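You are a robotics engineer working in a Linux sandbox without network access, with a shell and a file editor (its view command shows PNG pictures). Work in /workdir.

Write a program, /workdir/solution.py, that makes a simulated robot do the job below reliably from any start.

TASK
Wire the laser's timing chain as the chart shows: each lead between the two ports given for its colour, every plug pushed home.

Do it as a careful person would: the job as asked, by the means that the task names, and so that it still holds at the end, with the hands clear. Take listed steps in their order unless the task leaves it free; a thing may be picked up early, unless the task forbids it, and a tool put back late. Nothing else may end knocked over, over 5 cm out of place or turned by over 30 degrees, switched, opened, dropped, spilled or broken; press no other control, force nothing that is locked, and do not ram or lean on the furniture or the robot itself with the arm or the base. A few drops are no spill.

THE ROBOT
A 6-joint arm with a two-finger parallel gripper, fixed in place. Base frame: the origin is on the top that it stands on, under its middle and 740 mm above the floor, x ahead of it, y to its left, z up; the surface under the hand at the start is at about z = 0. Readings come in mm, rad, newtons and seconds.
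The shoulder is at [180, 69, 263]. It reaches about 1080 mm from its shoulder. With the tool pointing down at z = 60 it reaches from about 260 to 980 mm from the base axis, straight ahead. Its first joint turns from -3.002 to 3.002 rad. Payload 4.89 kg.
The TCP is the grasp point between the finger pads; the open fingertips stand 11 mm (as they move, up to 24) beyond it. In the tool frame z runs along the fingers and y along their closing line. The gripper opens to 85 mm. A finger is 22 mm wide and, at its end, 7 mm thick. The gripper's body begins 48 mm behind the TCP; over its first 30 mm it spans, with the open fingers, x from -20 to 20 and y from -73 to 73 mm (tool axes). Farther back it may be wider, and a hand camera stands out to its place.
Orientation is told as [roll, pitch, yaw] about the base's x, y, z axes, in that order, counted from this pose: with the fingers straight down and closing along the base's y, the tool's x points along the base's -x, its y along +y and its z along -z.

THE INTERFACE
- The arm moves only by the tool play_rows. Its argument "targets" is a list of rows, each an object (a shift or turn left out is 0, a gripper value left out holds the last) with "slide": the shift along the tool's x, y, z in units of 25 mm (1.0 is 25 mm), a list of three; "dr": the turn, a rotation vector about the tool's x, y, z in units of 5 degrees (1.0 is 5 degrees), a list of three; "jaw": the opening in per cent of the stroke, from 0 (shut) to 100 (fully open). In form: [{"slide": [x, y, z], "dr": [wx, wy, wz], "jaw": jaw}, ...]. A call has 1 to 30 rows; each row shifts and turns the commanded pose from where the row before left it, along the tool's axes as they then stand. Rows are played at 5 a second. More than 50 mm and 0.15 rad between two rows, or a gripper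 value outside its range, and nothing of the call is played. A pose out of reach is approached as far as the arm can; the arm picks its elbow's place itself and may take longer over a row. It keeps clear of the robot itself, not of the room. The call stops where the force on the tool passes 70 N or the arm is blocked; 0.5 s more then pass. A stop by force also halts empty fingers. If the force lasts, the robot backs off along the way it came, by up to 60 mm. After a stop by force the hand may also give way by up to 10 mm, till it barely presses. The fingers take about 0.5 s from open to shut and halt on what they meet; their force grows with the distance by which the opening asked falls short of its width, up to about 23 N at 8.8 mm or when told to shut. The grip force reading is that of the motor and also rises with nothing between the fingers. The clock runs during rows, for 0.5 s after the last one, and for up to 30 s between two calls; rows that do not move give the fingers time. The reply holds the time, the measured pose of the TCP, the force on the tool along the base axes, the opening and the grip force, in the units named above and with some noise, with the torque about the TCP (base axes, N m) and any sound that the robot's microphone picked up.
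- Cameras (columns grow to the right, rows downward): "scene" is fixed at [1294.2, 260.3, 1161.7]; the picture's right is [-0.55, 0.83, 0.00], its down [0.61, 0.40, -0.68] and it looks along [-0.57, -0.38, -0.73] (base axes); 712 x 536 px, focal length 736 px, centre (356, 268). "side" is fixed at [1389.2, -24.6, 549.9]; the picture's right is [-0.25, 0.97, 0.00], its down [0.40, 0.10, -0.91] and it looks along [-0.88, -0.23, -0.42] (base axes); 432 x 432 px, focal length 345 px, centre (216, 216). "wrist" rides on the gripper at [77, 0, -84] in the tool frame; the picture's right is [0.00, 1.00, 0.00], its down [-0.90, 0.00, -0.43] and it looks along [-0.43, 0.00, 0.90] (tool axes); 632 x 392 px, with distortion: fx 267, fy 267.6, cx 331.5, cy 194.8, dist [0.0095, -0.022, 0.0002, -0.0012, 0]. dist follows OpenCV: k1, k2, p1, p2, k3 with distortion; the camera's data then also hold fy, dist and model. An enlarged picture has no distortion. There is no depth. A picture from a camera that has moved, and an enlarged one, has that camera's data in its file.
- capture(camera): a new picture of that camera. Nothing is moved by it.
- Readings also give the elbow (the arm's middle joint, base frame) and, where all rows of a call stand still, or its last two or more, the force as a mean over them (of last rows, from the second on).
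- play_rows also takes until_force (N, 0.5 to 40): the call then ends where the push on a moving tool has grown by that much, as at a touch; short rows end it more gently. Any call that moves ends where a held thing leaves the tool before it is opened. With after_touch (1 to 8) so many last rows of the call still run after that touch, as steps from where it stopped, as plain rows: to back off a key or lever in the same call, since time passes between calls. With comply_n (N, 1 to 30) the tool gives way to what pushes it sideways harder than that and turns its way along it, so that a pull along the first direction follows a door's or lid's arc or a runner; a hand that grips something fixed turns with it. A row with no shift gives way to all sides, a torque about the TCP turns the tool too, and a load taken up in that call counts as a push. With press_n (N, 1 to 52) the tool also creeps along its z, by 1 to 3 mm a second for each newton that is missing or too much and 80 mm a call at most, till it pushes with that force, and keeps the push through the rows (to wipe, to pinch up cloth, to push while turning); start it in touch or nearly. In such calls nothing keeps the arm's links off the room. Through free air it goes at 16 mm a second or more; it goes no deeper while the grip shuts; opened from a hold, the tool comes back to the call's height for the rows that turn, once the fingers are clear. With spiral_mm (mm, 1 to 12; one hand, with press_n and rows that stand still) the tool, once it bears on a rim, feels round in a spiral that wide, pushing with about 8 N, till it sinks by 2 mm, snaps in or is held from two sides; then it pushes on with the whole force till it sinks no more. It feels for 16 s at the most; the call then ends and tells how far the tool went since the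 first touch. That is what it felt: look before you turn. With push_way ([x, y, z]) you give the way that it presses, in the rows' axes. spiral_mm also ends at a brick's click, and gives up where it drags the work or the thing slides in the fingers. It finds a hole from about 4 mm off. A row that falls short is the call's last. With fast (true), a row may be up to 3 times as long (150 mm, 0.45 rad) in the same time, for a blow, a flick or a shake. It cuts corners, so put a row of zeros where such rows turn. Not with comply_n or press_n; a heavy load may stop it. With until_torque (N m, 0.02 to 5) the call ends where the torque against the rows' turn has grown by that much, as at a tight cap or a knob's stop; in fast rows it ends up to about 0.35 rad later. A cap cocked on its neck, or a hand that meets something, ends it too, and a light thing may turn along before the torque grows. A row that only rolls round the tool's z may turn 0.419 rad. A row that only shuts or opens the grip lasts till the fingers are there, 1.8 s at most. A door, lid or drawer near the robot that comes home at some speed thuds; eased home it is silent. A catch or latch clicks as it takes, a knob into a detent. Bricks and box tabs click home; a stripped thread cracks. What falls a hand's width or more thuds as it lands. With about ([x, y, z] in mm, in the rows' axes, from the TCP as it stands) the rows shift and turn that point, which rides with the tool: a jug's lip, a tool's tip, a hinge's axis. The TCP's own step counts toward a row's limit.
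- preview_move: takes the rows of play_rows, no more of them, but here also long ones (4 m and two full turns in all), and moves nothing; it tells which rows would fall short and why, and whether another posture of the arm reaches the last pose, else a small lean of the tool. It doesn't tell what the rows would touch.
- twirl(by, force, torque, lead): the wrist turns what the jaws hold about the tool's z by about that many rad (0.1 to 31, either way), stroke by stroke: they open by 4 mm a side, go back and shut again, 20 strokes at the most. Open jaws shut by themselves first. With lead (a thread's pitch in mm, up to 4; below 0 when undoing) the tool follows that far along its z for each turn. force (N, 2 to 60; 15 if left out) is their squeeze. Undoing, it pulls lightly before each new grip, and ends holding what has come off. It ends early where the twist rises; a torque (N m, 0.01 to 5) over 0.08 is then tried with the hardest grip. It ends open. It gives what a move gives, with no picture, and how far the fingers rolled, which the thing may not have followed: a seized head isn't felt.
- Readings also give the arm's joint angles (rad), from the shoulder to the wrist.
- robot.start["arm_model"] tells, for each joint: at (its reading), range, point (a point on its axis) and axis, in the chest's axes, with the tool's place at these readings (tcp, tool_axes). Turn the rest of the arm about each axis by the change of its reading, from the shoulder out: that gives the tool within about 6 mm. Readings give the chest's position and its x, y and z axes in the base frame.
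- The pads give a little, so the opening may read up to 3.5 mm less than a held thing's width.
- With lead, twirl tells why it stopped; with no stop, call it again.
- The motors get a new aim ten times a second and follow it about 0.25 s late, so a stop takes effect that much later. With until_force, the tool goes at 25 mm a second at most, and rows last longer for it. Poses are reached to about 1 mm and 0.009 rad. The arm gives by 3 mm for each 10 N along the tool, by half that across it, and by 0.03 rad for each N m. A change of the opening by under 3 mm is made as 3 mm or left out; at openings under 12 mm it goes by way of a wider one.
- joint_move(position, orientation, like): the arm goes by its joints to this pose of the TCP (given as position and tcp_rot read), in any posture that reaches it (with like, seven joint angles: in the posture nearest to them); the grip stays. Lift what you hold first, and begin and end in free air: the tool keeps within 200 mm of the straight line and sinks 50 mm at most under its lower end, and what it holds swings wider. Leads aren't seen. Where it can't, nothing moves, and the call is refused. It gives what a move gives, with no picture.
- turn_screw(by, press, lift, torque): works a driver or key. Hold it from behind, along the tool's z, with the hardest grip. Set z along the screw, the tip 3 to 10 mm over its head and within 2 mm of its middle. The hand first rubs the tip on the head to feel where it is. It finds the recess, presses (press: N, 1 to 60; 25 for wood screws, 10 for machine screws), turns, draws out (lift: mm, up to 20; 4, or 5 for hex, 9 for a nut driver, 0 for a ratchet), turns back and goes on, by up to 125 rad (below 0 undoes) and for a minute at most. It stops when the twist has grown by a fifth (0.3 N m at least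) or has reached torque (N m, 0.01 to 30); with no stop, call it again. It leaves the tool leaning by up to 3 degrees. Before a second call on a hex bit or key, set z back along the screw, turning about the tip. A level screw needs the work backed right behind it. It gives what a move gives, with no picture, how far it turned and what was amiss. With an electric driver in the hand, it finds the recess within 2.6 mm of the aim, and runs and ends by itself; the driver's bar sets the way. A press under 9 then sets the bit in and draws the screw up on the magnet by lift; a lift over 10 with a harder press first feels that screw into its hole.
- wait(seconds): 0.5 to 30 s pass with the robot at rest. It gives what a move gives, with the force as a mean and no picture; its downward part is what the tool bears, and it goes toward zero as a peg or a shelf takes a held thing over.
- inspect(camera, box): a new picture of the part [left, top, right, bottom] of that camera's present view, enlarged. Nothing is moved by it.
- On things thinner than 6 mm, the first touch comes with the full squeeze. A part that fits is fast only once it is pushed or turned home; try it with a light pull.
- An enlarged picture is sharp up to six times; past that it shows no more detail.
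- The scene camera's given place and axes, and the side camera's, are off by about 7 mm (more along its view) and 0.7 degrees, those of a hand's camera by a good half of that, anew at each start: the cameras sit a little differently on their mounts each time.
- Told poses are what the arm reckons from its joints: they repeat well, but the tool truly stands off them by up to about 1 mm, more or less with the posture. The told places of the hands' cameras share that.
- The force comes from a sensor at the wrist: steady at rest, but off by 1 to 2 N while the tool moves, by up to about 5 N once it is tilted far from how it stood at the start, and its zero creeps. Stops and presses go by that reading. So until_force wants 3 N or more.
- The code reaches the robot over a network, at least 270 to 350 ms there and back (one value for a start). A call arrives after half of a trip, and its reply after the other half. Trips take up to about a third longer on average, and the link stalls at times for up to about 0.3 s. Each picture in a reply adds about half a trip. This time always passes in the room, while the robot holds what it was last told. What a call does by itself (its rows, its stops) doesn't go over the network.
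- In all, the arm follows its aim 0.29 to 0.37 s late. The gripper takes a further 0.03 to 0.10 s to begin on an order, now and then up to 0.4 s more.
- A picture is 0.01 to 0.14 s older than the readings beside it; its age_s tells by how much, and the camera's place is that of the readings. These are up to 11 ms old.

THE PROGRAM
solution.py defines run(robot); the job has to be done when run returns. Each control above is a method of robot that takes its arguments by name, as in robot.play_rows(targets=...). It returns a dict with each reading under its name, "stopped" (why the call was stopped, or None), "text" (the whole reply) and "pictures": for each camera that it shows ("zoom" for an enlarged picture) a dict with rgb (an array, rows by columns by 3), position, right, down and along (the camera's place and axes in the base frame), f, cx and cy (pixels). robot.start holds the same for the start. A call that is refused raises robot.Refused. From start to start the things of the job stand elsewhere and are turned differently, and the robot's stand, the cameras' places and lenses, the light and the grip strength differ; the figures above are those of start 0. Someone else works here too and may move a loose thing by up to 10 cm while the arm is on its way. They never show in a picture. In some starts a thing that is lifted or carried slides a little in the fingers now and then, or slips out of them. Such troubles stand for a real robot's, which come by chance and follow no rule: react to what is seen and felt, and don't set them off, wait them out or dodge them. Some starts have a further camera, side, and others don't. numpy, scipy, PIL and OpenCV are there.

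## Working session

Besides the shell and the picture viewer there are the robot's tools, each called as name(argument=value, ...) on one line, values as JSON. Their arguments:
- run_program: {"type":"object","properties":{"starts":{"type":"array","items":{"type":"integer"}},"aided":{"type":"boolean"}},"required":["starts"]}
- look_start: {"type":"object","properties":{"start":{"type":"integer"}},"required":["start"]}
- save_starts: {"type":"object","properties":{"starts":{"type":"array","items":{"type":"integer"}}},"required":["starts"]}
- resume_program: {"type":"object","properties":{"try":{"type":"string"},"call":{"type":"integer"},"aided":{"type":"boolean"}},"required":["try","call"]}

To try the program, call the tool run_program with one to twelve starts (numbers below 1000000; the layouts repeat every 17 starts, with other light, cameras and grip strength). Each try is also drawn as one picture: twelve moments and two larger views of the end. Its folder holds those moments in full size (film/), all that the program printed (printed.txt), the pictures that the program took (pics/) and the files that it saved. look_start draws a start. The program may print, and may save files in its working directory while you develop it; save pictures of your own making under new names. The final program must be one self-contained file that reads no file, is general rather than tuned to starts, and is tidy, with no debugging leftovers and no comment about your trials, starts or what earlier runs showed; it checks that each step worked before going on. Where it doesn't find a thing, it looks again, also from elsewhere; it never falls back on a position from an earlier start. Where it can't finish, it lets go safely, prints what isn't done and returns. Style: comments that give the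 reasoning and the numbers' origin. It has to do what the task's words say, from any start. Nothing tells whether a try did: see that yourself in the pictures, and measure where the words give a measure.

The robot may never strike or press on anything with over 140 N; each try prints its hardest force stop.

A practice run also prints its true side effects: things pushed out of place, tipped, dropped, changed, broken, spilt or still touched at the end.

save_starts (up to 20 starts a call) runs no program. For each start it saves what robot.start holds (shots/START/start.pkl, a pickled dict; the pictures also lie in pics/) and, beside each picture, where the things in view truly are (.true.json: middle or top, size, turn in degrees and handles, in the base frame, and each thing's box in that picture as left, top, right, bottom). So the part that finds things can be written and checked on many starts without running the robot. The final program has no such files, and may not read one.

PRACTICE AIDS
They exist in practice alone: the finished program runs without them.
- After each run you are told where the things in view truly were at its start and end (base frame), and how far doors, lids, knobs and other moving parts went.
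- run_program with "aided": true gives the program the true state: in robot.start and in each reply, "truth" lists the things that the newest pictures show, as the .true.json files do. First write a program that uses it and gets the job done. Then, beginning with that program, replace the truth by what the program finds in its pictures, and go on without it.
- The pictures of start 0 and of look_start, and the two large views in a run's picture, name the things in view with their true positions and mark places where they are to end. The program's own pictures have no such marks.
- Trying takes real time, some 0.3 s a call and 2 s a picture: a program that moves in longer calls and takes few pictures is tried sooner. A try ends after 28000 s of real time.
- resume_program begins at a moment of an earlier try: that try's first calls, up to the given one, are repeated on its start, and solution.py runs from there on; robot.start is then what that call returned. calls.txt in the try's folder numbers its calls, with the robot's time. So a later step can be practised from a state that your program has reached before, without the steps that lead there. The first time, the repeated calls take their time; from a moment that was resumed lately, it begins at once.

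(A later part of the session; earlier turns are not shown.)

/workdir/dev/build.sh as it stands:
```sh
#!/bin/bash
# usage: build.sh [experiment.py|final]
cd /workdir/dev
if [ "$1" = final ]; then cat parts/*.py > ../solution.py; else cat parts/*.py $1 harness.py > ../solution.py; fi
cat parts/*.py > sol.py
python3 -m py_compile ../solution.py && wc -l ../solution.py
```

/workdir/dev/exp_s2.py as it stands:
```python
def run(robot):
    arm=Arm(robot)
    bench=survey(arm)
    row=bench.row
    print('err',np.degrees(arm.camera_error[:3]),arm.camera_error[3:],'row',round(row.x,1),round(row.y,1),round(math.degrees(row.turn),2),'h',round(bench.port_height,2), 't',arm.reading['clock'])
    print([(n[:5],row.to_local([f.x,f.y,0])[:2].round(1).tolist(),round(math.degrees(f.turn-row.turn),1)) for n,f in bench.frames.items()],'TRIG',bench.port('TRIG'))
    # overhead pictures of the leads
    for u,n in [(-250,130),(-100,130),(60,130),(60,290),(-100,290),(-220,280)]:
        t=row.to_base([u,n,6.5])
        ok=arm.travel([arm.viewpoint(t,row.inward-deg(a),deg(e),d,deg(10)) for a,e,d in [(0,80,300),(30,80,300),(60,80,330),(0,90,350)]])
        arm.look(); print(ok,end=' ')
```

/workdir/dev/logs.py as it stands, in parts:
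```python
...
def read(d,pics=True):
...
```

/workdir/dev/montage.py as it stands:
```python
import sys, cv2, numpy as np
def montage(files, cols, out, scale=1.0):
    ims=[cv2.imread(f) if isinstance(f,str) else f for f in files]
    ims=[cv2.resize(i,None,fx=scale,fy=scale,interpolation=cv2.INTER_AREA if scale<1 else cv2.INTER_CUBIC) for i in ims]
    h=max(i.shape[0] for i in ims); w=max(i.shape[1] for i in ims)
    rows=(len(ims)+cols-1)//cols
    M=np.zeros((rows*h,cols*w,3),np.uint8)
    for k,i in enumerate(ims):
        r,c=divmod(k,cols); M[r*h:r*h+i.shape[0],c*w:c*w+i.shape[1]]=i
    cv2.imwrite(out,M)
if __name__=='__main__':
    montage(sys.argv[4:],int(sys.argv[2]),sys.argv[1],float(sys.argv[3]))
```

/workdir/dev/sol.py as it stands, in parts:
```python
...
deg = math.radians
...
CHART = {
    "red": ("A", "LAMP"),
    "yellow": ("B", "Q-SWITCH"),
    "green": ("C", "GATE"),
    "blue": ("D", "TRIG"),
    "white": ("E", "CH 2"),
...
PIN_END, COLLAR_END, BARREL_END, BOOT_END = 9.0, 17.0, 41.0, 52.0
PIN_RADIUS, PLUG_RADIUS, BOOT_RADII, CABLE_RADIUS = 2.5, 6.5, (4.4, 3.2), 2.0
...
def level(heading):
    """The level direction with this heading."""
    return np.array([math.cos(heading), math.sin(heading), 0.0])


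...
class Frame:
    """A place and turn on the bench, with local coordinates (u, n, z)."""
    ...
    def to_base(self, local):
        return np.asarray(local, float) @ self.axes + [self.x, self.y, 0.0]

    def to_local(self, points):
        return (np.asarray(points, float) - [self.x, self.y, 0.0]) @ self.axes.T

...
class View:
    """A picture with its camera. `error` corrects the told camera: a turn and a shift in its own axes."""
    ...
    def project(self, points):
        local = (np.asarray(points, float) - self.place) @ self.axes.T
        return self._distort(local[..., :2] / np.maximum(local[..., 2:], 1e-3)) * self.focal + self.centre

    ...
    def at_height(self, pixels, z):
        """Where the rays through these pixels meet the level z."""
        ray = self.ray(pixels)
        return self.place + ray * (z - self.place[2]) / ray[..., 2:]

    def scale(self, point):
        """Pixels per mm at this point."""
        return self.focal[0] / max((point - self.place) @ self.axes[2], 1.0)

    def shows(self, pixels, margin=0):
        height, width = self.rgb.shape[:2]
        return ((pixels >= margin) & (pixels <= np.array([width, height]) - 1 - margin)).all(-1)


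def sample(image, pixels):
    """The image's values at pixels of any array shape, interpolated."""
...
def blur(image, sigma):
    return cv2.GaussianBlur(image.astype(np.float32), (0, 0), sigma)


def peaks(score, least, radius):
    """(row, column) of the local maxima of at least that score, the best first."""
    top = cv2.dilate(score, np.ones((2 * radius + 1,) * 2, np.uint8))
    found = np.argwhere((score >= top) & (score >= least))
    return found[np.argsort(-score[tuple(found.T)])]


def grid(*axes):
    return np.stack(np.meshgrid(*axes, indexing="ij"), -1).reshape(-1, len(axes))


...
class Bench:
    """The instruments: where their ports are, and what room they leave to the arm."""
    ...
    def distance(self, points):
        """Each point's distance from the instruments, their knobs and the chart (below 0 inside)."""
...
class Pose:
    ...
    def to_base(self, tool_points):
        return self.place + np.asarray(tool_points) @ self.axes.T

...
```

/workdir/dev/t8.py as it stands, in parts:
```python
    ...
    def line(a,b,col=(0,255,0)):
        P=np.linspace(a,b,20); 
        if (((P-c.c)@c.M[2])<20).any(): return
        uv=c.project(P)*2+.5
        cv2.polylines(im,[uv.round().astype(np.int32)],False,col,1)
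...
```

```bash
cd /workdir; cat > dev/parts/50_plugs.py <<'E'
# -------------------------------------------------------------------------------------------------- plugs

# The leads' hues against the grey bench, as angles in the plane of `chroma`. They scatter by 5 degrees.
HUES = {"red": deg(2), "orange": deg(29), "yellow": deg(56), "green": deg(135), "blue": deg(-141)}


def chroma(rgb):
    """Colour without lightness, as complex numbers. It is made of logarithms, so a cast only adds a constant."""
    red, green, blue = np.moveaxis(np.log(np.asarray(rgb, np.float32) + 12), -1, 0)
    return red - (green + blue) / 2 + 0.866j * (green - blue)


def ink(rgb, colour, cast):
    """How strongly each pixel has a lead's colour: about 0.5 to 1 on it. For white it is the lightness."""
    tint = chroma(rgb) - cast
    if colour == "white":
        return (np.log(rgb.mean(-1) + 12) - 1.5 * np.maximum(np.abs(tint) - 0.12, 0)).astype(np.float32)
    tint = tint * np.exp(-1j * HUES[colour])
    tolerance = deg(30 if colour in ("green", "blue") else 14)  # red, orange and yellow are 27 degrees apart
    return (np.abs(tint) * np.exp(-(np.angle(tint) / tolerance) ** 4)).astype(np.float32)


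@dataclass
class Plug:
    colour: str
    tip: np.ndarray
    axis: np.ndarray  # from the cable toward the tip
    score: float = 0.0

    def at(self, back):
        """The point of its axis so far behind the tip."""
        return self.tip - np.multiply.outer(back, self.axis)

    @property
    def middle(self):
        return self.at((COLLAR_END + BARREL_END) / 2)

    @property
    def heading(self):
        return math.atan2(self.axis[1], self.axis[0])

    @property
    def pitch(self):
        return math.asin(self.axis[2])


def find_plugs(view, bench, cast, colours):
    """The plugs of these colours that lie on the bench in a picture from above, to about 2 mm."""
    height, width = view.rgb.shape[:2]
    spots = view.at_height(grid(np.linspace(0, width, 9), np.linspace(0, height, 9)), PLUG_RADIUS)
    spots = bench.row.to_local(spots[np.linalg.norm(spots - view.place, axis=1) < 2.2 * view.place[2]])
    us, ns = (np.arange(low, high, 1.5) for low, high in zip(spots.min(0)[:2], spots.max(0)[:2]))
    places = bench.row.to_base(grid(us, ns, [PLUG_RADIUS])).reshape(len(us), len(ns), 3)
    pixels = view.project(places)
    rgb = sample(blur(view.rgb, max(0.5, 0.5 * view.scale(places.mean((0, 1))))), pixels)
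    # A plug from above, as points (behind the barrel's middle, aside) that have its colour or haven't.
    barrel, tail = grid(np.linspace(-10, 10, 7), [-4.5, -2, 2, 4.5]), grid(np.linspace(14, 26, 7), [-1, 1])
    flanks = [grid(np.linspace(-10, 10, 7), [side]) for side in (-9.5, 9.5)]
    waist, ahead = grid([16, 20, 24], [-7.5, 7.5]), grid([-24, -27, -30], [-5, 5])
    collar = grid([-14.5, -17.5], [-4.5, 4.5])
    parts = [barrel, tail, *flanks, waist, ahead, collar]
    shape, ends = np.concatenate(parts), np.cumsum([len(part) for part in parts])[:-1]
    found = []
    for colour in colours:
        image = ink(rgb, colour, cast)
        if colour == "white":
            image = np.clip((image - cv2.medianBlur((image * 40).astype(np.uint8), 25) / np.float32(40)) / 0.3, 0, 1)
        else:
            image = np.minimum(image / 0.45, 1)
        image[~view.shows(pixels, 2)] = 0
        # A barrel is the only part of a lead that is wide enough to stay strong under this blur.
        for cell in peaks(blur(image, 2.7), 0.5, 5)[:25]:
            if bench.distance(places[tuple(cell)]) < 3:
                continue
            best = np.array([*cell, 0.0])
            for trials in (grid(np.arange(-6, 7, 1.5), np.arange(-6, 7, 1.5), np.radians(np.arange(0, 360, 12))),
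                           grid(np.arange(-1.5, 1.6, 0.5), np.arange(-1.5, 1.6, 0.5), np.radians(np.arange(-9, 10, 3)))):
                row, column, turn = (best + trials).T[..., None]
                back, aside = shape.T / 1.5
                cells = np.stack([column - back * np.sin(turn) + aside * np.cos(turn),
                                  row - back * np.cos(turn) - aside * np.sin(turn)], -1)
                on, behind, left, right, narrow, front, metal = (
                    values.mean(1) for values in np.split(sample(image, cells), ends, axis=1))
                score = 0.7 * on + 0.3 * behind - 0.2 * (left + right + narrow + front + metal)
                best = best + trials[score.argmax()]
            axis = level(bench.row.turn + best[2])
            middle = bench.row.to_base([us[0] + 1.5 * best[0], ns[0] + 1.5 * best[1], PLUG_RADIUS])
            if score.max() > 0.55:
                found.append(Plug(colour, middle + axis * (COLLAR_END + BARREL_END) / 2, axis, score.max()))
    return distinct(found)


def distinct(plugs):
    """The best of each group of findings that are too near together to be different plugs."""
    kept = []
    for plug in sorted(plugs, key=lambda plug: -plug.score):
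        if all(math.dist(plug.middle[:2], other.middle[:2]) > 11 for other in kept):
            kept.append(plug)
    return kept


E
dev/build.sh exp_s2.py; cat > dev/t10.py <<'E'
import sys; sys.path.insert(0,'dev')
from sol import *
import logs, glob, re, time
from montage import montage
np.set_printoptions(precision=2,suppress=True,linewidth=200)
ims=[]; good=[]; bad=[]
for d in sorted(glob.glob('runs/009_*')+glob.glob('runs/010_*')):
    L=logs.read(d[5:]); txt=open(d+'/printed.txt').read()
    nums=[float(x) for x in re.findall(r'-?\d+\.?\d*',txt.split('\n')[0])]
    err=np.array(list(np.radians(nums[:3]))+nums[3:6]); row=Frame(nums[6],nums[7],deg(nums[8])); bench=Bench(row)
    caps=[r for n,k,r in L if n=='capture'][-6:]
    truth={(t['name'],tuple(t['centre'])) for r in caps for t in r['truth'] if 'plug' in t['name']}
    cast=np.median([np.median(chroma(r['pictures']['wrist']['rgb'][:200]).real)+1j*np.median(chroma(r['pictures']['wrist']['rgb'][:200]).imag) for r in caps])
    allp=[]; t0=time.time()
    for r in caps:
        v=View(r['pictures']['wrist'],err); P=find_plugs(v,bench,cast,CHART); allp+=P
        for p in P:
            m=min([(math.dist(c[:2],p.at(26)[:2]),c) for n,c in truth if n.startswith(p.colour)]+[(99,0)])
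            if p.colour=='blue': continue
            if m[0]<6: good.append((m[0],p.score,p.colour=='white'))
            else:
                bad.append((d[5:],p.colour,round(p.score,2),round(m[0],1)))
                x,y=v.project(p.middle).astype(int); im=v.rgb[...,::-1].copy()
                cv2.line(im,v.project(p.tip).astype(int),v.project(p.at(41)).astype(int),(255,0,255),1)
                ims.append(cv2.resize(cv2.getRectSubPix(im,(100,100),(float(x),float(y))),None,fx=2,fy=2))
    D=distinct(allp)
    print(d,round(time.time()-t0,1),{c:[round(float(p.score),2) for p in D if p.colour==c] for c in CHART})
g=np.array(good); print(len(g),np.percentile(g[:,0],[50,95,100]),np.percentile(g[g[:,2]==0,1],[0,5,50]),np.percentile(g[g[:,2]==1,1],[0,5,50])); print(bad)
if ims: montage(ims,8,'dev/m1.png')
E
python3 dev/t10.py
```

```text
838 ../solution.py
runs/009_start1 2.3 {'red': [0.97, 0.97, 0.74, 0.68, 0.67, 0.64, 0.64, 0.63, 0.62, 0.62, 0.62, 0.61, 0.61, 0.59, 0.58, 0.58, 0.58, 0.58, 0.57], 'yellow': [0.89, 0.86, 0.82, 0.81, 0.81, 0.79, 0.77, 0.76, 0.76, 0.73, 0.72, 0.7, 0.68, 0.66, 0.65, 0.65, 0.65, 0.64, 0.63, 0.62, 0.62, 0.62, 0.61, 0.6, 0.59, 0.59], 'green': [0.95, 0.84], 'blue': [0.99, 0.97, 0.69, 0.69, 0.68, 0.68, 0.65, 0.65, 0.65, 0.65, 0.64, 0.63, 0.63, 0.62, 0.61, 0.6, 0.59, 0.59, 0.58, 0.57], 'white': [0.98, 0.97, 0.85, 0.83, 0.77, 0.77, 0.77, 0.76, 0.75, 0.74, 0.73, 0.73, 0.73, 0.72, 0.72, 0.71, 0.7, 0.7, 0.69, 0.69, 0.69, 0.67, 0.67, 0.66, 0.66, 0.63, 0.62, 0.62, 0.62, 0.6, 0.58, 0.57, 0.56], 'orange': [0.93, 0.92, 0.84, 0.82, 0.82, 0.79, 0.79, 0.78, 0.77, 0.77, 0.77, 0.77, 0.76, 0.75, 0.7, 0.68, 0.68, 0.67, 0.66, 0.66, 0.66, 0.65, 0.65, 0.63]}
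runs/009_start3 2.2 {'red': [0.99, 0.97, 0.79, 0.77, 0.71, 0.7, 0.69, 0.69, 0.68, 0.68, 0.66, 0.66, 0.64, 0.63, 0.63, 0.62, 0.6, 0.6, 0.6, 0.58], 'yellow': [0.95, 0.93, 0.78, 0.77, 0.77, 0.76, 0.72, 0.72, 0.72, 0.68, 0.66, 0.65, 0.64, 0.61, 0.6], 'green': [0.96, 0.92, 0.57, 0.56], 'blue': [0.95, 0.95, 0.75, 0.73, 0.72, 0.68, 0.66, 0.65, 0.62, 0.61, 0.6, 0.59, 0.59, 0.58, 0.57, 0.57, 0.57, 0.56, 0.55], 'white': [0.99, 0.99, 0.94, 0.83, 0.82, 0.81, 0.81, 0.8, 0.79, 0.78, 0.78, 0.77, 0.77, 0.75, 0.74, 0.73, 0.72, 0.72, 0.72, 0.7, 0.68, 0.67, 0.64, 0.61, 0.59, 0.59, 0.57, 0.57, 0.56, 0.56, 0.55], 'orange': [0.96, 0.95, 0.81, 0.72, 0.72, 0.69, 0.69, 0.69, 0.68, 0.68, 0.68, 0.68, 0.67, 0.67, 0.66, 0.66, 0.66, 0.66, 0.66, 0.66, 0.65, 0.65, 0.64, 0.64, 0.63, 0.63, 0.6]}
runs/009_start5 2.6 {'red': [0.98, 0.97, 0.72, 0.72, 0.71, 0.71, 0.7, 0.69, 0.69, 0.69, 0.67, 0.67, 0.66, 0.66, 0.66, 0.65, 0.63, 0.63, 0.61, 0.61, 0.6, 0.59, 0.59, 0.59, 0.57, 0.56, 0.55], 'yellow': [0.91, 0.88, 0.85, 0.83, 0.82, 0.82, 0.78, 0.75, 0.74, 0.73, 0.7, 0.68, 0.68, 0.67, 0.66, 0.66, 0.66, 0.65, 0.64, 0.64, 0.63, 0.6, 0.57], 'green': [0.95, 0.95], 'blue': [0.95, 0.91, 0.75, 0.7, 0.69, 0.66, 0.65, 0.63, 0.63, 0.61, 0.61, 0.61, 0.6, 0.6, 0.59, 0.58, 0.58, 0.58, 0.57, 0.57, 0.56, 0.55, 0.55], 'white': [1.0, 1.0, 0.9, 0.85, 0.84, 0.83, 0.81, 0.8, 0.79, 0.77, 0.77, 0.75, 0.75, 0.75, 0.74, 0.73, 0.73, 0.72, 0.72, 0.72, 0.69, 0.69, 0.66, 0.65, 0.65, 0.62, 0.62, 0.61, 0.6, 0.6, 0.59, 0.57, 0.57], 'orange': [0.96, 0.94, 0.84, 0.79, 0.71, 0.69, 0.68, 0.68, 0.67, 0.67, 0.67, 0.67, 0.67, 0.67, 0.66, 0.66, 0.66, 0.66, 0.66, 0.66, 0.66, 0.65, 0.65, 0.65, 0.64, 0.62, 0.61, 0.59]}
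runs/009_start6 2.5 {'red': [0.98, 0.97, 0.7, 0.66, 0.66, 0.64, 0.63, 0.63, 0.63, 0.63, 0.61, 0.61, 0.6, 0.6, 0.6, 0.6, 0.59, 0.59, 0.59, 0.58, 0.58, 0.57], 'yellow': [0.95, 0.95, 0.82, 0.81, 0.8, 0.78, 0.75, 0.74, 0.73, 0.7, 0.7, 0.68, 0.67, 0.66, 0.66, 0.66, 0.65, 0.65, 0.65, 0.65, 0.64, 0.64, 0.64, 0.63], 'green': [0.95, 0.92], 'blue': [0.95, 0.92, 0.68, 0.67, 0.63, 0.62, 0.62, 0.6, 0.6, 0.59, 0.59, 0.59, 0.58, 0.58, 0.58, 0.57, 0.56, 0.56, 0.56], 'white': [0.99, 0.99, 0.88, 0.87, 0.86, 0.82, 0.81, 0.79, 0.79, 0.77, 0.76, 0.76, 0.75, 0.74, 0.74, 0.71, 0.7, 0.7, 0.69, 0.69, 0.68, 0.67, 0.66, 0.65, 0.64, 0.64, 0.63, 0.63, 0.62, 0.61, 0.6, 0.57, 0.56], 'orange': [0.95, 0.94, 0.77, 0.75, 0.74, 0.69, 0.68, 0.68, 0.68, 0.68, 0.68, 0.68, 0.68, 0.68, 0.67, 0.67, 0.66, 0.66, 0.66, 0.65, 0.64, 0.64, 0.64, 0.64, 0.64, 0.63, 0.63, 0.62, 0.62, 0.61]}
runs/009_start7 2.6 {'red': [0.92, 0.89, 0.77, 0.76, 0.76, 0.72, 0.69, 0.69, 0.66, 0.66, 0.66, 0.64, 0.64, 0.64, 0.63, 0.63, 0.63, 0.62, 0.61, 0.61, 0.61, 0.61, 0.6, 0.57], 'yellow': [0.92, 0.88, 0.87, 0.84, 0.83, 0.8, 0.79, 0.76, 0.73, 0.72, 0.72, 0.7, 0.67, 0.66, 0.66, 0.65, 0.64, 0.64, 0.63, 0.63, 0.62, 0.62, 0.56], 'green': [0.92, 0.9], 'blue': [0.93, 0.89, 0.8, 0.8, 0.73, 0.72, 0.71, 0.69, 0.68, 0.67, 0.63, 0.63, 0.63, 0.62, 0.61, 0.6, 0.59, 0.59, 0.59, 0.59, 0.58, 0.57, 0.57, 0.55], 'white': [0.99, 0.99, 0.89, 0.87, 0.86, 0.82, 0.78, 0.77, 0.77, 0.76, 0.75, 0.75, 0.74, 0.74, 0.73, 0.72, 0.72, 0.72, 0.71, 0.71, 0.71, 0.71, 0.71, 0.7, 0.7, 0.7, 0.69, 0.68, 0.66, 0.65, 0.64, 0.63, 0.63, 0.6, 0.6, 0.59, 0.59, 0.59, 0.59, 0.58, 0.58, 0.57, 0.55, 0.55], 'orange': [0.96, 0.95, 0.81, 0.78, 0.72, 0.7, 0.69, 0.69, 0.69, 0.69, 0.68, 0.68, 0.67, 0.67, 0.67, 0.67, 0.67, 0.67, 0.66, 0.66, 0.65, 0.65, 0.65, 0.64, 0.64, 0.63, 0.63]}
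runs/009_start8 2.2 {'red': [0.97, 0.96, 0.73, 0.72, 0.71, 0.71, 0.67, 0.67, 0.67, 0.67, 0.65, 0.64, 0.63, 0.63, 0.63, 0.62, 0.62, 0.61, 0.61, 0.6, 0.59, 0.59], 'yellow': [0.9, 0.89, 0.83, 0.82, 0.79, 0.77, 0.77, 0.75, 0.73, 0.72, 0.71, 0.7, 0.66, 0.65, 0.65, 0.64, 0.64, 0.63, 0.59], 'green': [0.96, 0.96, 0.79, 0.56], 'blue': [0.96, 0.93, 0.8, 0.73, 0.73, 0.71, 0.69, 0.68, 0.68, 0.68, 0.63, 0.62, 0.62, 0.61, 0.61, 0.61, 0.61, 0.6, 0.6, 0.6, 0.6, 0.6, 0.6, 0.6, 0.59, 0.58], 'white': [0.99, 0.99, 0.85, 0.8, 0.78, 0.77, 0.77, 0.76, 0.76, 0.75, 0.73, 0.73, 0.73, 0.72, 0.72, 0.71, 0.7, 0.67, 0.66, 0.66, 0.63, 0.6, 0.6, 0.59, 0.57, 0.57, 0.56, 0.55, 0.55], 'orange': [0.95, 0.93, 0.75, 0.72, 0.69, 0.68, 0.68, 0.67, 0.67, 0.67, 0.67, 0.67, 0.66, 0.66, 0.65, 0.64, 0.64, 0.64, 0.63, 0.63, 0.62, 0.62, 0.6, 0.59]}
runs/010_start10 2.4 {'red': [0.94, 0.92, 0.72, 0.72, 0.72, 0.71, 0.69, 0.69, 0.67, 0.65, 0.65, 0.64, 0.64, 0.63, 0.63, 0.62, 0.62, 0.6, 0.58, 0.57, 0.57, 0.56], 'yellow': [0.89, 0.87, 0.84, 0.82, 0.82, 0.81, 0.79, 0.78, 0.78, 0.76, 0.76, 0.76, 0.75, 0.71, 0.69, 0.68, 0.68, 0.67, 0.67, 0.66, 0.66, 0.64, 0.64, 0.64, 0.62], 'green': [0.96, 0.92, 0.61], 'blue': [0.94, 0.93, 0.65, 0.65, 0.62, 0.6, 0.6, 0.6, 0.6, 0.59, 0.59, 0.56, 0.55, 0.55], 'white': [0.99, 0.99, 0.85, 0.83, 0.82, 0.8, 0.8, 0.8, 0.77, 0.74, 0.74, 0.73, 0.72, 0.71, 0.7, 0.7, 0.69, 0.68, 0.68, 0.67, 0.63, 0.59, 0.58, 0.58, 0.56, 0.55], 'orange': [0.95, 0.93, 0.81, 0.77, 0.72, 0.7, 0.69, 0.69, 0.68, 0.68, 0.68, 0.67, 0.67, 0.67, 0.67, 0.67, 0.67, 0.67, 0.66, 0.66, 0.66, 0.65, 0.64, 0.63, 0.62]}
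runs/010_start11 2.7 {'red': [0.96, 0.94, 0.76, 0.75, 0.74, 0.71, 0.69, 0.66, 0.65, 0.65, 0.64, 0.64, 0.63, 0.63, 0.62, 0.62, 0.61, 0.61, 0.61, 0.61, 0.6, 0.59, 0.59, 0.56], 'yellow': [0.92, 0.89, 0.85, 0.84, 0.83, 0.82, 0.81, 0.81, 0.79, 0.75, 0.72, 0.7, 0.69, 0.69, 0.68, 0.67, 0.67, 0.67, 0.66, 0.66, 0.66, 0.65, 0.64, 0.62], 'green': [0.96, 0.9], 'blue': [0.95, 0.91, 0.82, 0.77, 0.74, 0.73, 0.72, 0.72, 0.71, 0.71, 0.7, 0.67, 0.65, 0.64, 0.63, 0.63, 0.62, 0.62, 0.61, 0.61, 0.6, 0.6, 0.6, 0.6, 0.59, 0.59, 0.59, 0.58, 0.58], 'white': [0.99, 0.99, 0.92, 0.86, 0.83, 0.82, 0.8, 0.79, 0.79, 0.78, 0.78, 0.76, 0.76, 0.75, 0.73, 0.73, 0.72, 0.72, 0.71, 0.71, 0.71, 0.68, 0.68, 0.67, 0.67, 0.67, 0.62, 0.62, 0.61, 0.6, 0.6, 0.58, 0.56, 0.56], 'orange': [0.95, 0.95, 0.79, 0.77, 0.74, 0.72, 0.71, 0.71, 0.7, 0.7, 0.7, 0.69, 0.69, 0.69, 0.69, 0.69, 0.68, 0.67, 0.66, 0.65, 0.64]}
runs/010_start12 2.7 {'red': [0.92, 0.9, 0.86, 0.76, 0.74, 0.72, 0.72, 0.7, 0.69, 0.69, 0.69, 0.64, 0.64, 0.63, 0.63, 0.62, 0.62, 0.61, 0.61, 0.6, 0.6, 0.59, 0.58, 0.57], 'yellow': [0.89, 0.83, 0.81, 0.81, 0.8, 0.8, 0.8, 0.79, 0.78, 0.78, 0.76, 0.76, 0.74, 0.72, 0.64, 0.63, 0.63, 0.63, 0.63, 0.63, 0.63, 0.63, 0.62, 0.62, 0.6], 'green': [0.92, 0.92], 'blue': [0.91, 0.87, 0.78, 0.77, 0.75, 0.72, 0.71, 0.7, 0.69, 0.69, 0.68, 0.64, 0.6, 0.6, 0.6, 0.59, 0.59, 0.58, 0.58, 0.58, 0.58, 0.57], 'white': [0.98, 0.98, 0.89, 0.88, 0.82, 0.8, 0.79, 0.77, 0.77, 0.76, 0.72, 0.72, 0.71, 0.7, 0.7, 0.7, 0.69, 0.69, 0.69, 0.68, 0.68, 0.68, 0.67, 0.65, 0.65, 0.64, 0.63, 0.61, 0.61, 0.6, 0.6, 0.59, 0.59, 0.59, 0.57, 0.57, 0.56, 0.55], 'orange': [0.95, 0.93, 0.75, 0.71, 0.71, 0.69, 0.69, 0.68, 0.67, 0.66, 0.66, 0.66, 0.66, 0.66, 0.65, 0.65, 0.65, 0.65, 0.65, 0.65, 0.65, 0.64, 0.63, 0.63, 0.58]}
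runs/010_start13 2.6 {'red': [0.98, 0.96, 0.79, 0.74, 0.71, 0.71, 0.66, 0.63, 0.62, 0.62, 0.62, 0.6, 0.59, 0.59, 0.59, 0.57, 0.56, 0.56, 0.56], 'yellow': [0.94, 0.93, 0.84, 0.79, 0.79, 0.79, 0.78, 0.78, 0.77, 0.74, 0.73, 0.71, 0.69, 0.68, 0.66, 0.64, 0.64, 0.64, 0.64, 0.63, 0.63, 0.63, 0.62, 0.61, 0.61, 0.61, 0.59, 0.58, 0.57], 'green': [0.94, 0.93], 'blue': [0.97, 0.94, 0.69, 0.67, 0.66, 0.64, 0.63, 0.63, 0.61, 0.61, 0.6, 0.59, 0.59, 0.59, 0.59, 0.58, 0.58, 0.58, 0.58, 0.57], 'white': [0.99, 0.99, 0.81, 0.81, 0.8, 0.79, 0.78, 0.78, 0.77, 0.77, 0.76, 0.75, 0.74, 0.73, 0.72, 0.71, 0.71, 0.71, 0.71, 0.7, 0.7, 0.7, 0.7, 0.7, 0.69, 0.68, 0.65, 0.63, 0.62, 0.61, 0.61, 0.59, 0.59, 0.57], 'orange': [0.94, 0.93, 0.87, 0.74, 0.73, 0.73, 0.72, 0.71, 0.7, 0.7, 0.69, 0.67, 0.66, 0.66, 0.66, 0.65, 0.65, 0.65, 0.64, 0.64, 0.64, 0.63, 0.61, 0.59, 0.59]}
runs/010_start14 2.4 {'red': [0.96, 0.95, 0.76, 0.76, 0.75, 0.72, 0.72, 0.7, 0.69, 0.65, 0.64, 0.64, 0.64, 0.63, 0.63, 0.62, 0.62, 0.61, 0.61, 0.61, 0.61, 0.61, 0.6, 0.59, 0.58, 0.56], 'yellow': [0.94, 0.93, 0.84, 0.78, 0.77, 0.76, 0.75, 0.72, 0.71, 0.69, 0.66, 0.65, 0.65, 0.65, 0.64, 0.64, 0.64, 0.64, 0.63, 0.63, 0.63, 0.62, 0.62, 0.56], 'green': [0.96, 0.93], 'blue': [0.98, 0.98, 0.66, 0.63, 0.63, 0.62, 0.62, 0.6, 0.6, 0.6, 0.59, 0.59, 0.59, 0.58, 0.58, 0.58, 0.58, 0.57, 0.56, 0.56, 0.56, 0.56, 0.55, 0.55], 'white': [1.0, 1.0, 0.85, 0.79, 0.77, 0.76, 0.76, 0.74, 0.73, 0.73, 0.71, 0.7, 0.7, 0.69, 0.68, 0.68, 0.68, 0.68, 0.67, 0.67, 0.67, 0.67, 0.66, 0.65, 0.64, 0.64, 0.61, 0.61, 0.6, 0.6, 0.6, 0.59, 0.58, 0.58, 0.57], 'orange': [0.94, 0.92, 0.71, 0.69, 0.69, 0.68, 0.68, 0.67, 0.67, 0.66, 0.66, 0.66, 0.65, 0.65, 0.65, 0.65, 0.64, 0.63, 0.61, 0.6, 0.6, 0.59]}
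runs/010_start15 2.2 {'red': [0.94, 0.93, 0.89, 0.79, 0.78, 0.69, 0.68, 0.67, 0.66, 0.65, 0.63, 0.62, 0.62, 0.62, 0.62, 0.62, 0.59, 0.59, 0.59, 0.58, 0.57, 0.56], 'yellow': [0.93, 0.85, 0.78, 0.78, 0.77, 0.76, 0.75, 0.74, 0.73, 0.73, 0.73, 0.72, 0.71, 0.66, 0.66, 0.65, 0.64, 0.64, 0.63, 0.62, 0.62], 'green': [0.96, 0.89], 'blue': [0.95, 0.92, 0.7, 0.69, 0.68, 0.66, 0.65, 0.64, 0.63, 0.62, 0.62, 0.61, 0.6, 0.6, 0.59, 0.59, 0.59, 0.58, 0.58, 0.57, 0.57, 0.57, 0.56, 0.56, 0.56], 'white': [0.99, 0.99, 0.86, 0.83, 0.78, 0.77, 0.76, 0.75, 0.74, 0.73, 0.71, 0.7, 0.69, 0.69, 0.69, 0.68, 0.68, 0.67, 0.66, 0.65, 0.65, 0.64, 0.6, 0.6, 0.6, 0.59, 0.58, 0.58, 0.58, 0.58, 0.57, 0.57], 'orange': [0.96, 0.94, 0.84, 0.73, 0.71, 0.71, 0.7, 0.69, 0.69, 0.69, 0.69, 0.68, 0.68, 0.68, 0.68, 0.68, 0.68, 0.67, 0.67, 0.67, 0.67, 0.67, 0.67, 0.66, 0.66, 0.66, 0.64, 0.64, 0.63]}
runs/010_start16 2.3 {'red': [0.99, 0.96, 0.71, 0.69, 0.68, 0.67, 0.65, 0.64, 0.63, 0.63, 0.63, 0.62, 0.62, 0.62, 0.61, 0.61, 0.6, 0.6, 0.6, 0.6, 0.58, 0.56, 0.56], 'yellow': [0.92, 0.84, 0.83, 0.82, 0.8, 0.8, 0.77, 0.77, 0.74, 0.73, 0.71, 0.71, 0.68, 0.66, 0.66, 0.66, 0.66, 0.64, 0.63, 0.63, 0.62, 0.61, 0.6], 'green': [0.99, 0.96], 'blue': [0.96, 0.93, 0.72, 0.69, 0.68, 0.65, 0.64, 0.61, 0.61, 0.59, 0.59, 0.58, 0.58, 0.57, 0.57, 0.57, 0.57, 0.57, 0.56, 0.56, 0.55], 'white': [1.0, 1.0, 0.93, 0.83, 0.77, 0.77, 0.77, 0.75, 0.74, 0.72, 0.71, 0.71, 0.71, 0.7, 0.7, 0.69, 0.69, 0.68, 0.67, 0.67, 0.66, 0.65, 0.64, 0.63, 0.63, 0.62, 0.6, 0.6, 0.6, 0.59, 0.59, 0.58, 0.57, 0.56], 'orange': [0.94, 0.92, 0.85, 0.79, 0.74, 0.73, 0.73, 0.72, 0.67, 0.67, 0.67, 0.67, 0.66, 0.66, 0.66, 0.65, 0.65, 0.64, 0.64, 0.64, 0.63, 0.62, 0.61]}
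runs/010_start9 2.5 {'red': [0.98, 0.97, 0.71, 0.7, 0.69, 0.67, 0.66, 0.64, 0.62, 0.62, 0.62, 0.62, 0.62, 0.61, 0.6, 0.6, 0.6, 0.59, 0.58, 0.58, 0.57, 0.57, 0.56], 'yellow': [0.96, 0.91, 0.84, 0.83, 0.82, 0.82, 0.81, 0.78, 0.76, 0.72, 0.71, 0.7, 0.7, 0.69, 0.69, 0.67, 0.66, 0.66, 0.66, 0.66, 0.65, 0.65, 0.65, 0.65, 0.63, 0.61, 0.57, 0.56], 'green': [0.94, 0.92], 'blue': [0.94, 0.89, 0.81, 0.72, 0.66, 0.64, 0.63, 0.61, 0.59, 0.59, 0.59, 0.58, 0.57, 0.57, 0.57, 0.57, 0.57, 0.57, 0.56, 0.56, 0.56, 0.56, 0.55], 'white': [0.99, 0.99, 0.87, 0.8, 0.78, 0.78, 0.77, 0.77, 0.76, 0.76, 0.75, 0.73, 0.73, 0.71, 0.71, 0.71, 0.71, 0.7, 0.7, 0.69, 0.68, 0.68, 0.68, 0.67, 0.66, 0.66, 0.63, 0.62, 0.62, 0.61, 0.57, 0.56], 'orange': [0.93, 0.9, 0.74, 0.74, 0.72, 0.71, 0.69, 0.68, 0.67, 0.67, 0.67, 0.66, 0.66, 0.66, 0.66, 0.65, 0.65, 0.65, 0.65, 0.62, 0.62, 0.62, 0.62]}
613 [1.88 4.83 5.99] [0.62 0.7  0.89] [0.67 0.9  0.98]
[('009_start1', 'white', np.float32(0.85), 99), ('009_start1', 'white', np.float32(0.76), 99), ('009_start1', 'yellow', np.float32(0.76), 54.1), ('009_start1', 'orange', np.float32(0.73), 99), ('009_start1', 'orange', np.float32(0.69), 99), ('009_start1', 'orange', np.float32(0.66), 99), ('009_start1', 'orange', np.float32(0.66), 99), ('009_start1', 'orange', np.float32(0.66), 99), ('009_start1', 'orange', np.float32(0.65), 58.2), ('009_start1', 'orange', np.float32(0.64), 99), ('009_start1', 'orange', np.float32(0.63), 88.7), ('009_start1', 'orange', np.float32(0.63), 95.8), ('009_start1', 'orange', np.float32(0.63), 99), ('009_start1', 'white', np.float32(0.62), 99), ('009_start1', 'orange', np.float32(0.61), 99), ('009_start1', 'orange', np.float32(0.61), 99), ('009_start1', 'orange', np.float32(0.77), 99), ('009_start1', 'orange', np.float32(0.74), 99), ('009_start1',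 'yellow', np.float32(0.73), 99), ('009_start1', 'orange', np.float32(0.73), 99), ('009_start1', 'yellow', np.float32(0.72), 99), ('009_start1', 'orange', np.float32(0.71), 99), ('009_start1', 'orange', np.float32(0.71), 99), ('009_start1', 'white', np.float32(0.69), 99), ('009_start1', 'orange', np.float32(0.69), 99), ('009_start1', 'orange', np.float32(0.68), 99), ('009_start1', 'orange', np.float32(0.66), 64.6), ('009_start1', 'orange', np.float32(0.66), 99), ('009_start1', 'orange', np.float32(0.66), 99), ('009_start1', 'orange', np.float32(0.65), 99), ('009_start1', 'orange', np.float32(0.65), 68.6), ('009_start1', 'yellow', np.float32(0.65), 55.9), ('009_start1', 'yellow', np.float32(0.64), 99), ('009_start1', 'red', np.float32(0.64), 99), ('009_start1', 'orange', np.float32(0.63), 45.0), ('009_start1', 'yellow', np.float32(0.63), 99), ('009_start1', 'orange', np.float32(0.63), 99), ('009_start1', 'yellow', np.float32(0.62), 50.4), ('009_start1', 'yellow', np.float32(0.62), 99), ('009_start1', 'yellow', np.float32(0.62), 99), ('009_start1', 'yellow', np.float32(0.62), 91.2), ('009_start1', 'red', np.float32(0.57), 75.0), ('009_start1', 'red', np.float32(0.56), 68.0), ('009_start1', 'orange', np.float32(0.78), 99), ('009_start1', 'white', np.float32(0.77), 99), ('009_start1', 'orange', np.float32(0.74), 99), ('009_start1', 'orange', np.float32(0.73), 99), ('009_start1', 'orange', np.float32(0.7), 57.0), ('009_start1', 'orange', np.float32(0.69), 54.3), ('009_start1', 'orange', np.float32(0.67), 95.6), ('009_start1', 'yellow', np.float32(0.67), 53.9), ('009_start1', 'orange', np.float32(0.66), 99), ('009_start1', 'white', np.float32(0.66), 99), ('009_start1', 'yellow', np.float32(0.64), 99), ('009_start1', 'yellow', np.float32(0.63), 57.3), ('009_start1', 'yellow', np.float32(0.62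), 74.4), ('009_start1', 'yellow', np.float32(0.61), 99), ('009_start1', 'red', np.float32(0.61), 99), ('009_start1', 'yellow', np.float32(0.61), 99), ('009_start1', 'yellow', np.float32(0.6), 99), ('009_start1', 'yellow', np.float32(0.6), 90.5), ('009_start1', 'yellow', np.float32(0.6), 99), ('009_start1', 'yellow', np.float32(0.< truncated 109241 characters >9), ('010_start16', 'orange', np.float32(0.59), 99), ('010_start16', 'red', np.float32(0.59), 46.6), ('010_start16', 'red', np.float32(0.58), 99), ('010_start16', 'orange', np.float32(0.58), 40.0), ('010_start16', 'white', np.float32(0.77), 99), ('010_start16', 'orange', np.float32(0.71), 76.0), ('010_start16', 'orange', np.float32(0.68), 96.9), ('010_start16', 'orange', np.float32(0.67), 99), ('010_start16', 'orange', np.float32(0.67), 55.5), ('010_start16', 'yellow', np.float32(0.66), 99), ('010_start16', 'yellow', np.float32(0.66), 54.5), ('010_start16', 'orange', np.float32(0.66), 99), ('010_start16', 'yellow', np.float32(0.65), 68.7), ('010_start16', 'yellow', np.float32(0.65), 95.1), ('010_start16', 'yellow', np.float32(0.64), 99), ('010_start16', 'orange', np.float32(0.64), 99), ('010_start16', 'yellow', np.float32(0.63), 99), ('010_start16', 'yellow', np.float32(0.63), 99), ('010_start16', 'yellow', np.float32(0.63), 99), ('010_start16', 'orange', np.float32(0.62), 99), ('010_start16', 'yellow', np.float32(0.62), 99), ('010_start16', 'yellow', np.float32(0.61), 99), ('010_start16', 'yellow', np.float32(0.61), 99), ('010_start16', 'yellow', np.float32(0.61), 99), ('010_start16', 'orange', np.float32(0.61), 39.3), ('010_start16', 'yellow', np.float32(0.6), 99), ('010_start16', 'yellow', np.float32(0.6), 99), ('010_start16', 'red', np.float32(0.59), 99), ('010_start16', 'red', np.float32(0.59), 99), ('010_start16',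 'red', np.float32(0.59), 99), ('010_start16', 'red', np.float32(0.59), 99), ('010_start16', 'red', np.float32(0.59), 49.3), ('010_start16', 'red', np.float32(0.59), 99), ('010_start16', 'red', np.float32(0.59), 99), ('010_start16', 'yellow', np.float32(0.58), 99), ('010_start16', 'red', np.float32(0.58), 99), ('010_start16', 'red', np.float32(0.57), 99), ('010_start16', 'red', np.float32(0.57), 99), ('010_start16', 'orange', np.float32(0.57), 99), ('010_start16', 'red', np.float32(0.56), 99), ('010_start16', 'red', np.float32(0.56), 99), ('010_start16', 'white', np.float32(0.83), 99), ('010_start16', 'orange', np.float32(0.79), 75.0), ('010_start16', 'yellow', np.float32(0.77), 99), ('010_start16', 'yellow', np.float32(0.77), 99), ('010_start16', 'white', np.float32(0.75), 99), ('010_start16', 'orange', np.float32(0.73), 99), ('010_start16', 'white', np.float32(0.71), 99), ('010_start16', 'white', np.float32(0.71), 99), ('010_start16', 'white', np.float32(0.71), 99), ('010_start16', 'white', np.float32(0.7), 99), ('010_start16', 'yellow', np.float32(0.7), 99), ('010_start16', 'white', np.float32(0.69), 99), ('010_start16', 'white', np.float32(0.69), 99), ('010_start16', 'yellow', np.float32(0.68), 99), ('010_start16', 'red', np.float32(0.67), 99), ('010_start16', 'yellow', np.float32(0.67), 6.8), ('010_start16', 'white', np.float32(0.67), 99), ('010_start16', 'orange', np.float32(0.66), 99), ('010_start16', 'orange', np.float32(0.66), 99), ('010_start16', 'white', np.float32(0.66), 99), ('010_start16', 'orange', np.float32(0.66), 99), ('010_start16', 'yellow', np.float32(0.65), 92.1), ('010_start16', 'yellow', np.float32(0.65), 99), ('010_start16', 'orange', np.float32(0.65), 99), ('010_start16', 'red', np.float32(0.65), 99), ('010_start16', 'yellow', np.float32(0.65),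 53.6), ('010_start16', 'red', np.float32(0.64), 99), ('010_start16', 'yellow', np.float32(0.64), 99), ('010_start16', 'orange', np.float32(0.64), 99), ('010_start16', 'white', np.float32(0.63), 99), ('010_start16', 'red', np.float32(0.63), 99), ('010_start16', 'red', np.float32(0.62), 63.0), ('010_start16', 'red', np.float32(0.61), 99), ('010_start16', 'red', np.float32(0.6), 99), ('010_start16', 'orange', np.float32(0.6), 99), ('010_start16', 'red', np.float32(0.6), 99), ('010_start16', 'red', np.float32(0.6), 98.3), ('010_start16', 'white', np.float32(0.59), 99), ('010_start16', 'red', np.float32(0.59), 87.0), ('010_start16', 'red', np.float32(0.59), 99), ('010_start16', 'red', np.float32(0.56), 99), ('010_start16', 'yellow', np.float32(0.82), 99), ('010_start16', 'yellow', np.float32(0.8), 99), ('010_start16', 'white', np.float32(0.77), 99), ('010_start16', 'orange', np.float32(0.73), 99), ('010_start16', 'white', np.float32(0.72), 99), ('010_start16', 'red', np.float32(0.71), 99), ('010_start16', 'orange', np.float32(0.71), 99), ('010_start16', 'yellow', np.float32(0.71), 99), ('010_start16', 'yellow', np.float32(0.71), 99), ('010_start16', 'orange', np.float32(0.7), 45.8), ('010_start16', 'red', np.float32(0.69), 40.5), ('010_start16', 'orange', np.float32(0.68), 97.5), ('010_start16', 'white', np.float32(0.68), 99), ('010_start16', 'orange', np.float32(0.67), 99), ('010_start16', 'yellow', np.float32(0.66), 99), ('010_start16', 'orange', np.float32(0.65), 99), ('010_start16', 'orange', np.float32(0.65), 66.8), ('010_start16', 'yellow', np.float32(0.65), 99), ('010_start16', 'white', np.float32(0.65), 99), ('010_start16', 'orange', np.float32(0.64), 99), ('010_start16', 'white', np.float32(0.64), 99), ('010_start16', 'white', np.float32(0.63), 99), ('010_start16',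 'yellow', np.float32(0.63), 99), ('010_start16', 'red', np.float32(0.63), 99), ('010_start16', 'white', np.float32(0.63), 99), ('010_start16', 'orange', np.float32(0.63), 99), ('010_start16', 'yellow', np.float32(0.62), 99), ('010_start16', 'red', np.float32(0.62), 51.8), ('010_start16', 'red', np.float32(0.61), 99), ('010_start16', 'red', np.float32(0.61), 99), ('010_start16', 'red', np.float32(0.61), 91.5), ('010_start16', 'orange', np.float32(0.61), 99), ('010_start16', 'red', np.float32(0.6), 99), ('010_start16', 'white', np.float32(0.6), 99), ('010_start16', 'white', np.float32(0.6), 99), ('010_start16', 'red', np.float32(0.6), 99), ('010_start16', 'white', np.float32(0.59), 99), ('010_start16', 'red', np.float32(0.59), 99), ('010_start16', 'red', np.float32(0.59), 99), ('010_start16', 'white', np.float32(0.57), 99), ('010_start16', 'white', np.float32(0.57), 99), ('010_start16', 'white', np.float32(0.93), 99), ('010_start16', 'orange', np.float32(0.85), 22.6), ('010_start16', 'yellow', np.float32(0.84), 20.2), ('010_start16', 'yellow', np.float32(0.8), 99), ('010_start16', 'white', np.float32(0.77), 99), ('010_start16', 'orange', np.float32(0.74), 43.3), ('010_start16', 'yellow', np.float32(0.72), 99), ('010_start16', 'orange', np.float32(0.7), 98.5), ('010_start16', 'orange', np.float32(0.7), 99), ('010_start16', 'orange', np.float32(0.69), 77.5), ('010_start16', 'red', np.float32(0.68), 99), ('010_start16', 'white', np.float32(0.67), 99), ('010_start16', 'yellow', np.float32(0.65), 99), ('010_start16', 'yellow', np.float32(0.65), 82.4), ('010_start16', 'orange', np.float32(0.64), 99), ('010_start16', 'orange', np.float32(0.64), 99), ('010_start16', 'white', np.float32(0.63), 99), ('010_start16', 'yellow', np.float32(0.63), 88.3), ('010_start16', 'yellow', np.float32(0.63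), 53.3), ('010_start16', 'yellow', np.float32(0.62), 54.5), ('010_start16', 'white', np.float32(0.62), 99), ('010_start16', 'yellow', np.float32(0.62), 99), ('010_start16', 'orange', np.float32(0.62), 99), ('010_start16', 'orange', np.float32(0.62), 99), ('010_start16', 'red', np.float32(0.62), 99), ('010_start16', 'orange', np.float32(0.61), 99), ('010_start16', 'yellow', np.float32(0.61), 99), ('010_start16', 'orange', np.float32(0.6), 99), ('010_start16', 'white', np.float32(0.6), 99), ('010_start16', 'white', np.float32(0.59), 99), ('010_start16', 'red', np.float32(0.59), 93.5), ('010_start16', 'white', np.float32(0.58), 99), ('010_start16', 'white', np.float32(0.56), 99), ('010_start9', 'white', np.float32(0.78), 99), ('010_start9', 'white', np.float32(0.87), 99), ('010_start9', 'yellow', np.float32(0.7), 99), ('010_start9', 'white', np.float32(0.7), 99), ('010_start9', 'yellow', np.float32(0.69), 99), ('010_start9', 'yellow', np.float32(0.66), 97.6), ('010_start9', 'red', np.float32(0.64), 99), ('010_start9', 'yellow', np.float32(0.64), 73.6), ('010_start9', 'yellow', np.float32(0.63), 81.7), ('010_start9', 'yellow', np.float32(0.63), 46.6), ('010_start9', 'red', np.float32(0.62), 99), ('010_start9', 'yellow', np.float32(0.62), 45.0), ('010_start9', 'yellow', np.float32(0.61), 99), ('010_start9', 'red', np.float32(0.6), 99), ('010_start9', 'red', np.float32(0.59), 99), ('010_start9', 'red', np.float32(0.59), 99), ('010_start9', 'red', np.float32(0.58), 99), ('010_start9', 'red', np.float32(0.57), 48.6), ('010_start9', 'red', np.float32(0.57), 99), ('010_start9', 'red', np.float32(0.56), 56.8), ('010_start9', 'white', np.float32(0.8), 99), ('010_start9', 'white', np.float32(0.77), 99), ('010_start9', 'white', np.float32(0.71), 99), ('010_start9', 'yellow', np.float32(0.7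), 99), ('010_start9', 'white', np.float32(0.7), 99), ('010_start9', 'yellow', np.float32(0.7), 99), ('010_start9', 'yellow', np.float32(0.66), 99), ('010_start9', 'yellow', np.float32(0.66), 99), ('010_start9', 'yellow', np.float32(0.66), 99), ('010_start9', 'yellow', np.float32(0.65), 99), ('010_start9', 'yellow', np.float32(0.65), 99), ('010_start9', 'yellow', np.float32(0.64), 99), ('010_start9', 'yellow', np.float32(0.64), 99), ('010_start9', 'yellow', np.float32(0.63), 99), ('010_start9', 'white', np.float32(0.62), 99), ('010_start9', 'yellow', np.float32(0.61), 99), ('010_start9', 'yellow', np.float32(0.61), 43.9), ('010_start9', 'red', np.float32(0.6), 99), ('010_start9', 'red', np.float32(0.59), 99), ('010_start9', 'red', np.float32(0.59), 99), ('010_start9', 'red', np.float32(0.58), 99), ('010_start9', 'red', np.float32(0.58), 99), ('010_start9', 'red', np.float32(0.58), 99), ('010_start9', 'yellow', np.float32(0.57), 99), ('010_start9', 'red', np.float32(0.57), 61.5), ('010_start9', 'red', np.float32(0.57), 56.1), ('010_start9', 'red', np.float32(0.57), 78.3), ('010_start9', 'red', np.float32(0.57), 99), ('010_start9', 'yellow', np.float32(0.56), 99), ('010_start9', 'red', np.float32(0.56), 99), ('010_start9', 'red', np.float32(0.56), 93.8), ('010_start9', 'yellow', np.float32(0.82), 99), ('010_start9', 'yellow', np.float32(0.78), 97.8), ('010_start9', 'white', np.float32(0.77), 99), ('010_start9', 'yellow', np.float32(0.76), 99), ('010_start9', 'white', np.float32(0.76), 99), ('010_start9', 'white', np.float32(0.76), 99), ('010_start9', 'orange', np.float32(0.74), 99), ('010_start9', 'orange', np.float32(0.74), 99), ('010_start9', 'white', np.float32(0.73), 99), ('010_start9', 'yellow', np.float32(0.72), 99), ('010_start9', 'yellow', np.float32(0.71), 99), ('010_start9',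 'orange', np.float32(0.71), 58.4), ('010_start9', 'white', np.float32(0.71), 99), ('010_start9', 'red', np.float32(0.7), 99), ('010_start9', 'orange', np.float32(0.69), 99), ('010_start9', 'yellow', np.float32(0.69), 99), ('010_start9', 'orange', np.float32(0.68), 96.6), ('010_start9', 'white', np.float32(0.67), 99), ('010_start9', 'orange', np.float32(0.66), 99), ('010_start9', 'white', np.float32(0.66), 99), ('010_start9', 'orange', np.float32(0.65), 99), ('010_start9', 'yellow', np.float32(0.65), 70.2), ('010_start9', 'red', np.float32(0.64), 99), ('010_start9', 'white', np.float32(0.63), 99), ('010_start9', 'white', np.float32(0.62), 99), ('010_start9', 'red', np.float32(0.62), 99), ('010_start9', 'red', np.float32(0.62), 99), ('010_start9', 'red', np.float32(0.61), 86.6), ('010_start9', 'red', np.float32(0.61), 55.0), ('010_start9', 'red', np.float32(0.6), 99), ('010_start9', 'red', np.float32(0.6), 99), ('010_start9', 'red', np.float32(0.58), 73.9), ('010_start9', 'red', np.float32(0.57), 99), ('010_start9', 'red', np.float32(0.57), 99), ('010_start9', 'yellow', np.float32(0.83), 32.5), ('010_start9', 'yellow', np.float32(0.82), 81.2), ('010_start9', 'yellow', np.float32(0.81), 99), ('010_start9', 'white', np.float32(0.75), 99), ('010_start9', 'white', np.float32(0.73), 99), ('010_start9', 'orange', np.float32(0.72), 99), ('010_start9', 'white', np.float32(0.71), 99), ('010_start9', 'red', np.float32(0.71), 80.6), ('010_start9', 'orange', np.float32(0.7), 59.6), ('010_start9', 'yellow', np.float32(0.69), 99), ('010_start9', 'white', np.float32(0.68), 99), ('010_start9', 'white', np.float32(0.68), 99), ('010_start9', 'white', np.float32(0.68), 99), ('010_start9', 'orange', np.float32(0.67), 49.3), ('010_start9', 'yellow', np.float32(0.67), 99), ('010_start9', 'orange',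 np.float32(0.67), 99), ('010_start9', 'orange', np.float32(0.67), 99), ('010_start9', 'white', np.float32(0.66), 99), ('010_start9', 'orange', np.float32(0.66), 99), ('010_start9', 'red', np.float32(0.66), 99), ('010_start9', 'orange', np.float32(0.66), 99), ('010_start9', 'yellow', np.float32(0.66), 72.8), ('010_start9', 'orange', np.float32(0.65), 99), ('010_start9', 'orange', np.float32(0.65), 86.0), ('010_start9', 'yellow', np.float32(0.65), 99), ('010_start9', 'orange', np.float32(0.65), 99), ('010_start9', 'orange', np.float32(0.65), 99), ('010_start9', 'yellow', np.float32(0.64), 99), ('010_start9', 'orange', np.float32(0.64), 99), ('010_start9', 'orange', np.float32(0.62), 99), ('010_start9', 'red', np.float32(0.62), 99), ('010_start9', 'red', np.float32(0.62), 99), ('010_start9', 'red', np.float32(0.62), 99), ('010_start9', 'red', np.float32(0.61), 99), ('010_start9', 'red', np.float32(0.61), 99), ('010_start9', 'red', np.float32(0.6), 99), ('010_start9', 'red', np.float32(0.6), 99), ('010_start9', 'red', np.float32(0.6), 77.7), ('010_start9', 'red', np.float32(0.58), 46.2), ('010_start9', 'red', np.float32(0.56), 99), ('010_start9', 'white', np.float32(0.56), 99), ('010_start9', 'yellow', np.float32(0.84), 99), ('010_start9', 'white', np.float32(0.78), 99), ('010_start9', 'yellow', np.float32(0.73), 89.5), ('010_start9', 'white', np.float32(0.71), 99), ('010_start9', 'white', np.float32(0.69), 99), ('010_start9', 'red', np.float32(0.69), 99), ('010_start9', 'orange', np.float32(0.67), 97.8), ('010_start9', 'red', np.float32(0.67), 99), ('010_start9', 'orange', np.float32(0.67), 99), ('010_start9', 'orange', np.float32(0.66), 99), ('010_start9', 'white', np.float32(0.66), 99), ('010_start9', 'orange', np.float32(0.66), 99), ('010_start9', 'yellow', np.float32(0.65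), 55.8), ('010_start9', 'orange', np.float32(0.65), 99), ('010_start9', 'yellow', np.float32(0.65), 77.8), ('010_start9', 'orange', np.float32(0.64), 99), ('010_start9', 'orange', np.float32(0.64), 99), ('010_start9', 'orange', np.float32(0.63), 99), ('010_start9', 'orange', np.float32(0.62), 62.3), ('010_start9', 'orange', np.float32(0.62), 99), ('010_start9', 'orange', np.float32(0.62), 99), ('010_start9', 'red', np.float32(0.62), 99), ('010_start9', 'orange', np.float32(0.62), 99), ('010_start9', 'orange', np.float32(0.62), 97.4), ('010_start9', 'white', np.float32(0.61), 99), ('010_start9', 'orange', np.float32(0.61), 99), ('010_start9', 'orange', np.float32(0.6), 99), ('010_start9', 'red', np.float32(0.59), 72.8), ('010_start9', 'red', np.float32(0.58), 59.3), ('010_start9', 'red', np.float32(0.57), 52.9), ('010_start9', 'white', np.float32(0.57), 99), ('010_start9', 'red', np.float32(0.56), 72.0)]
```

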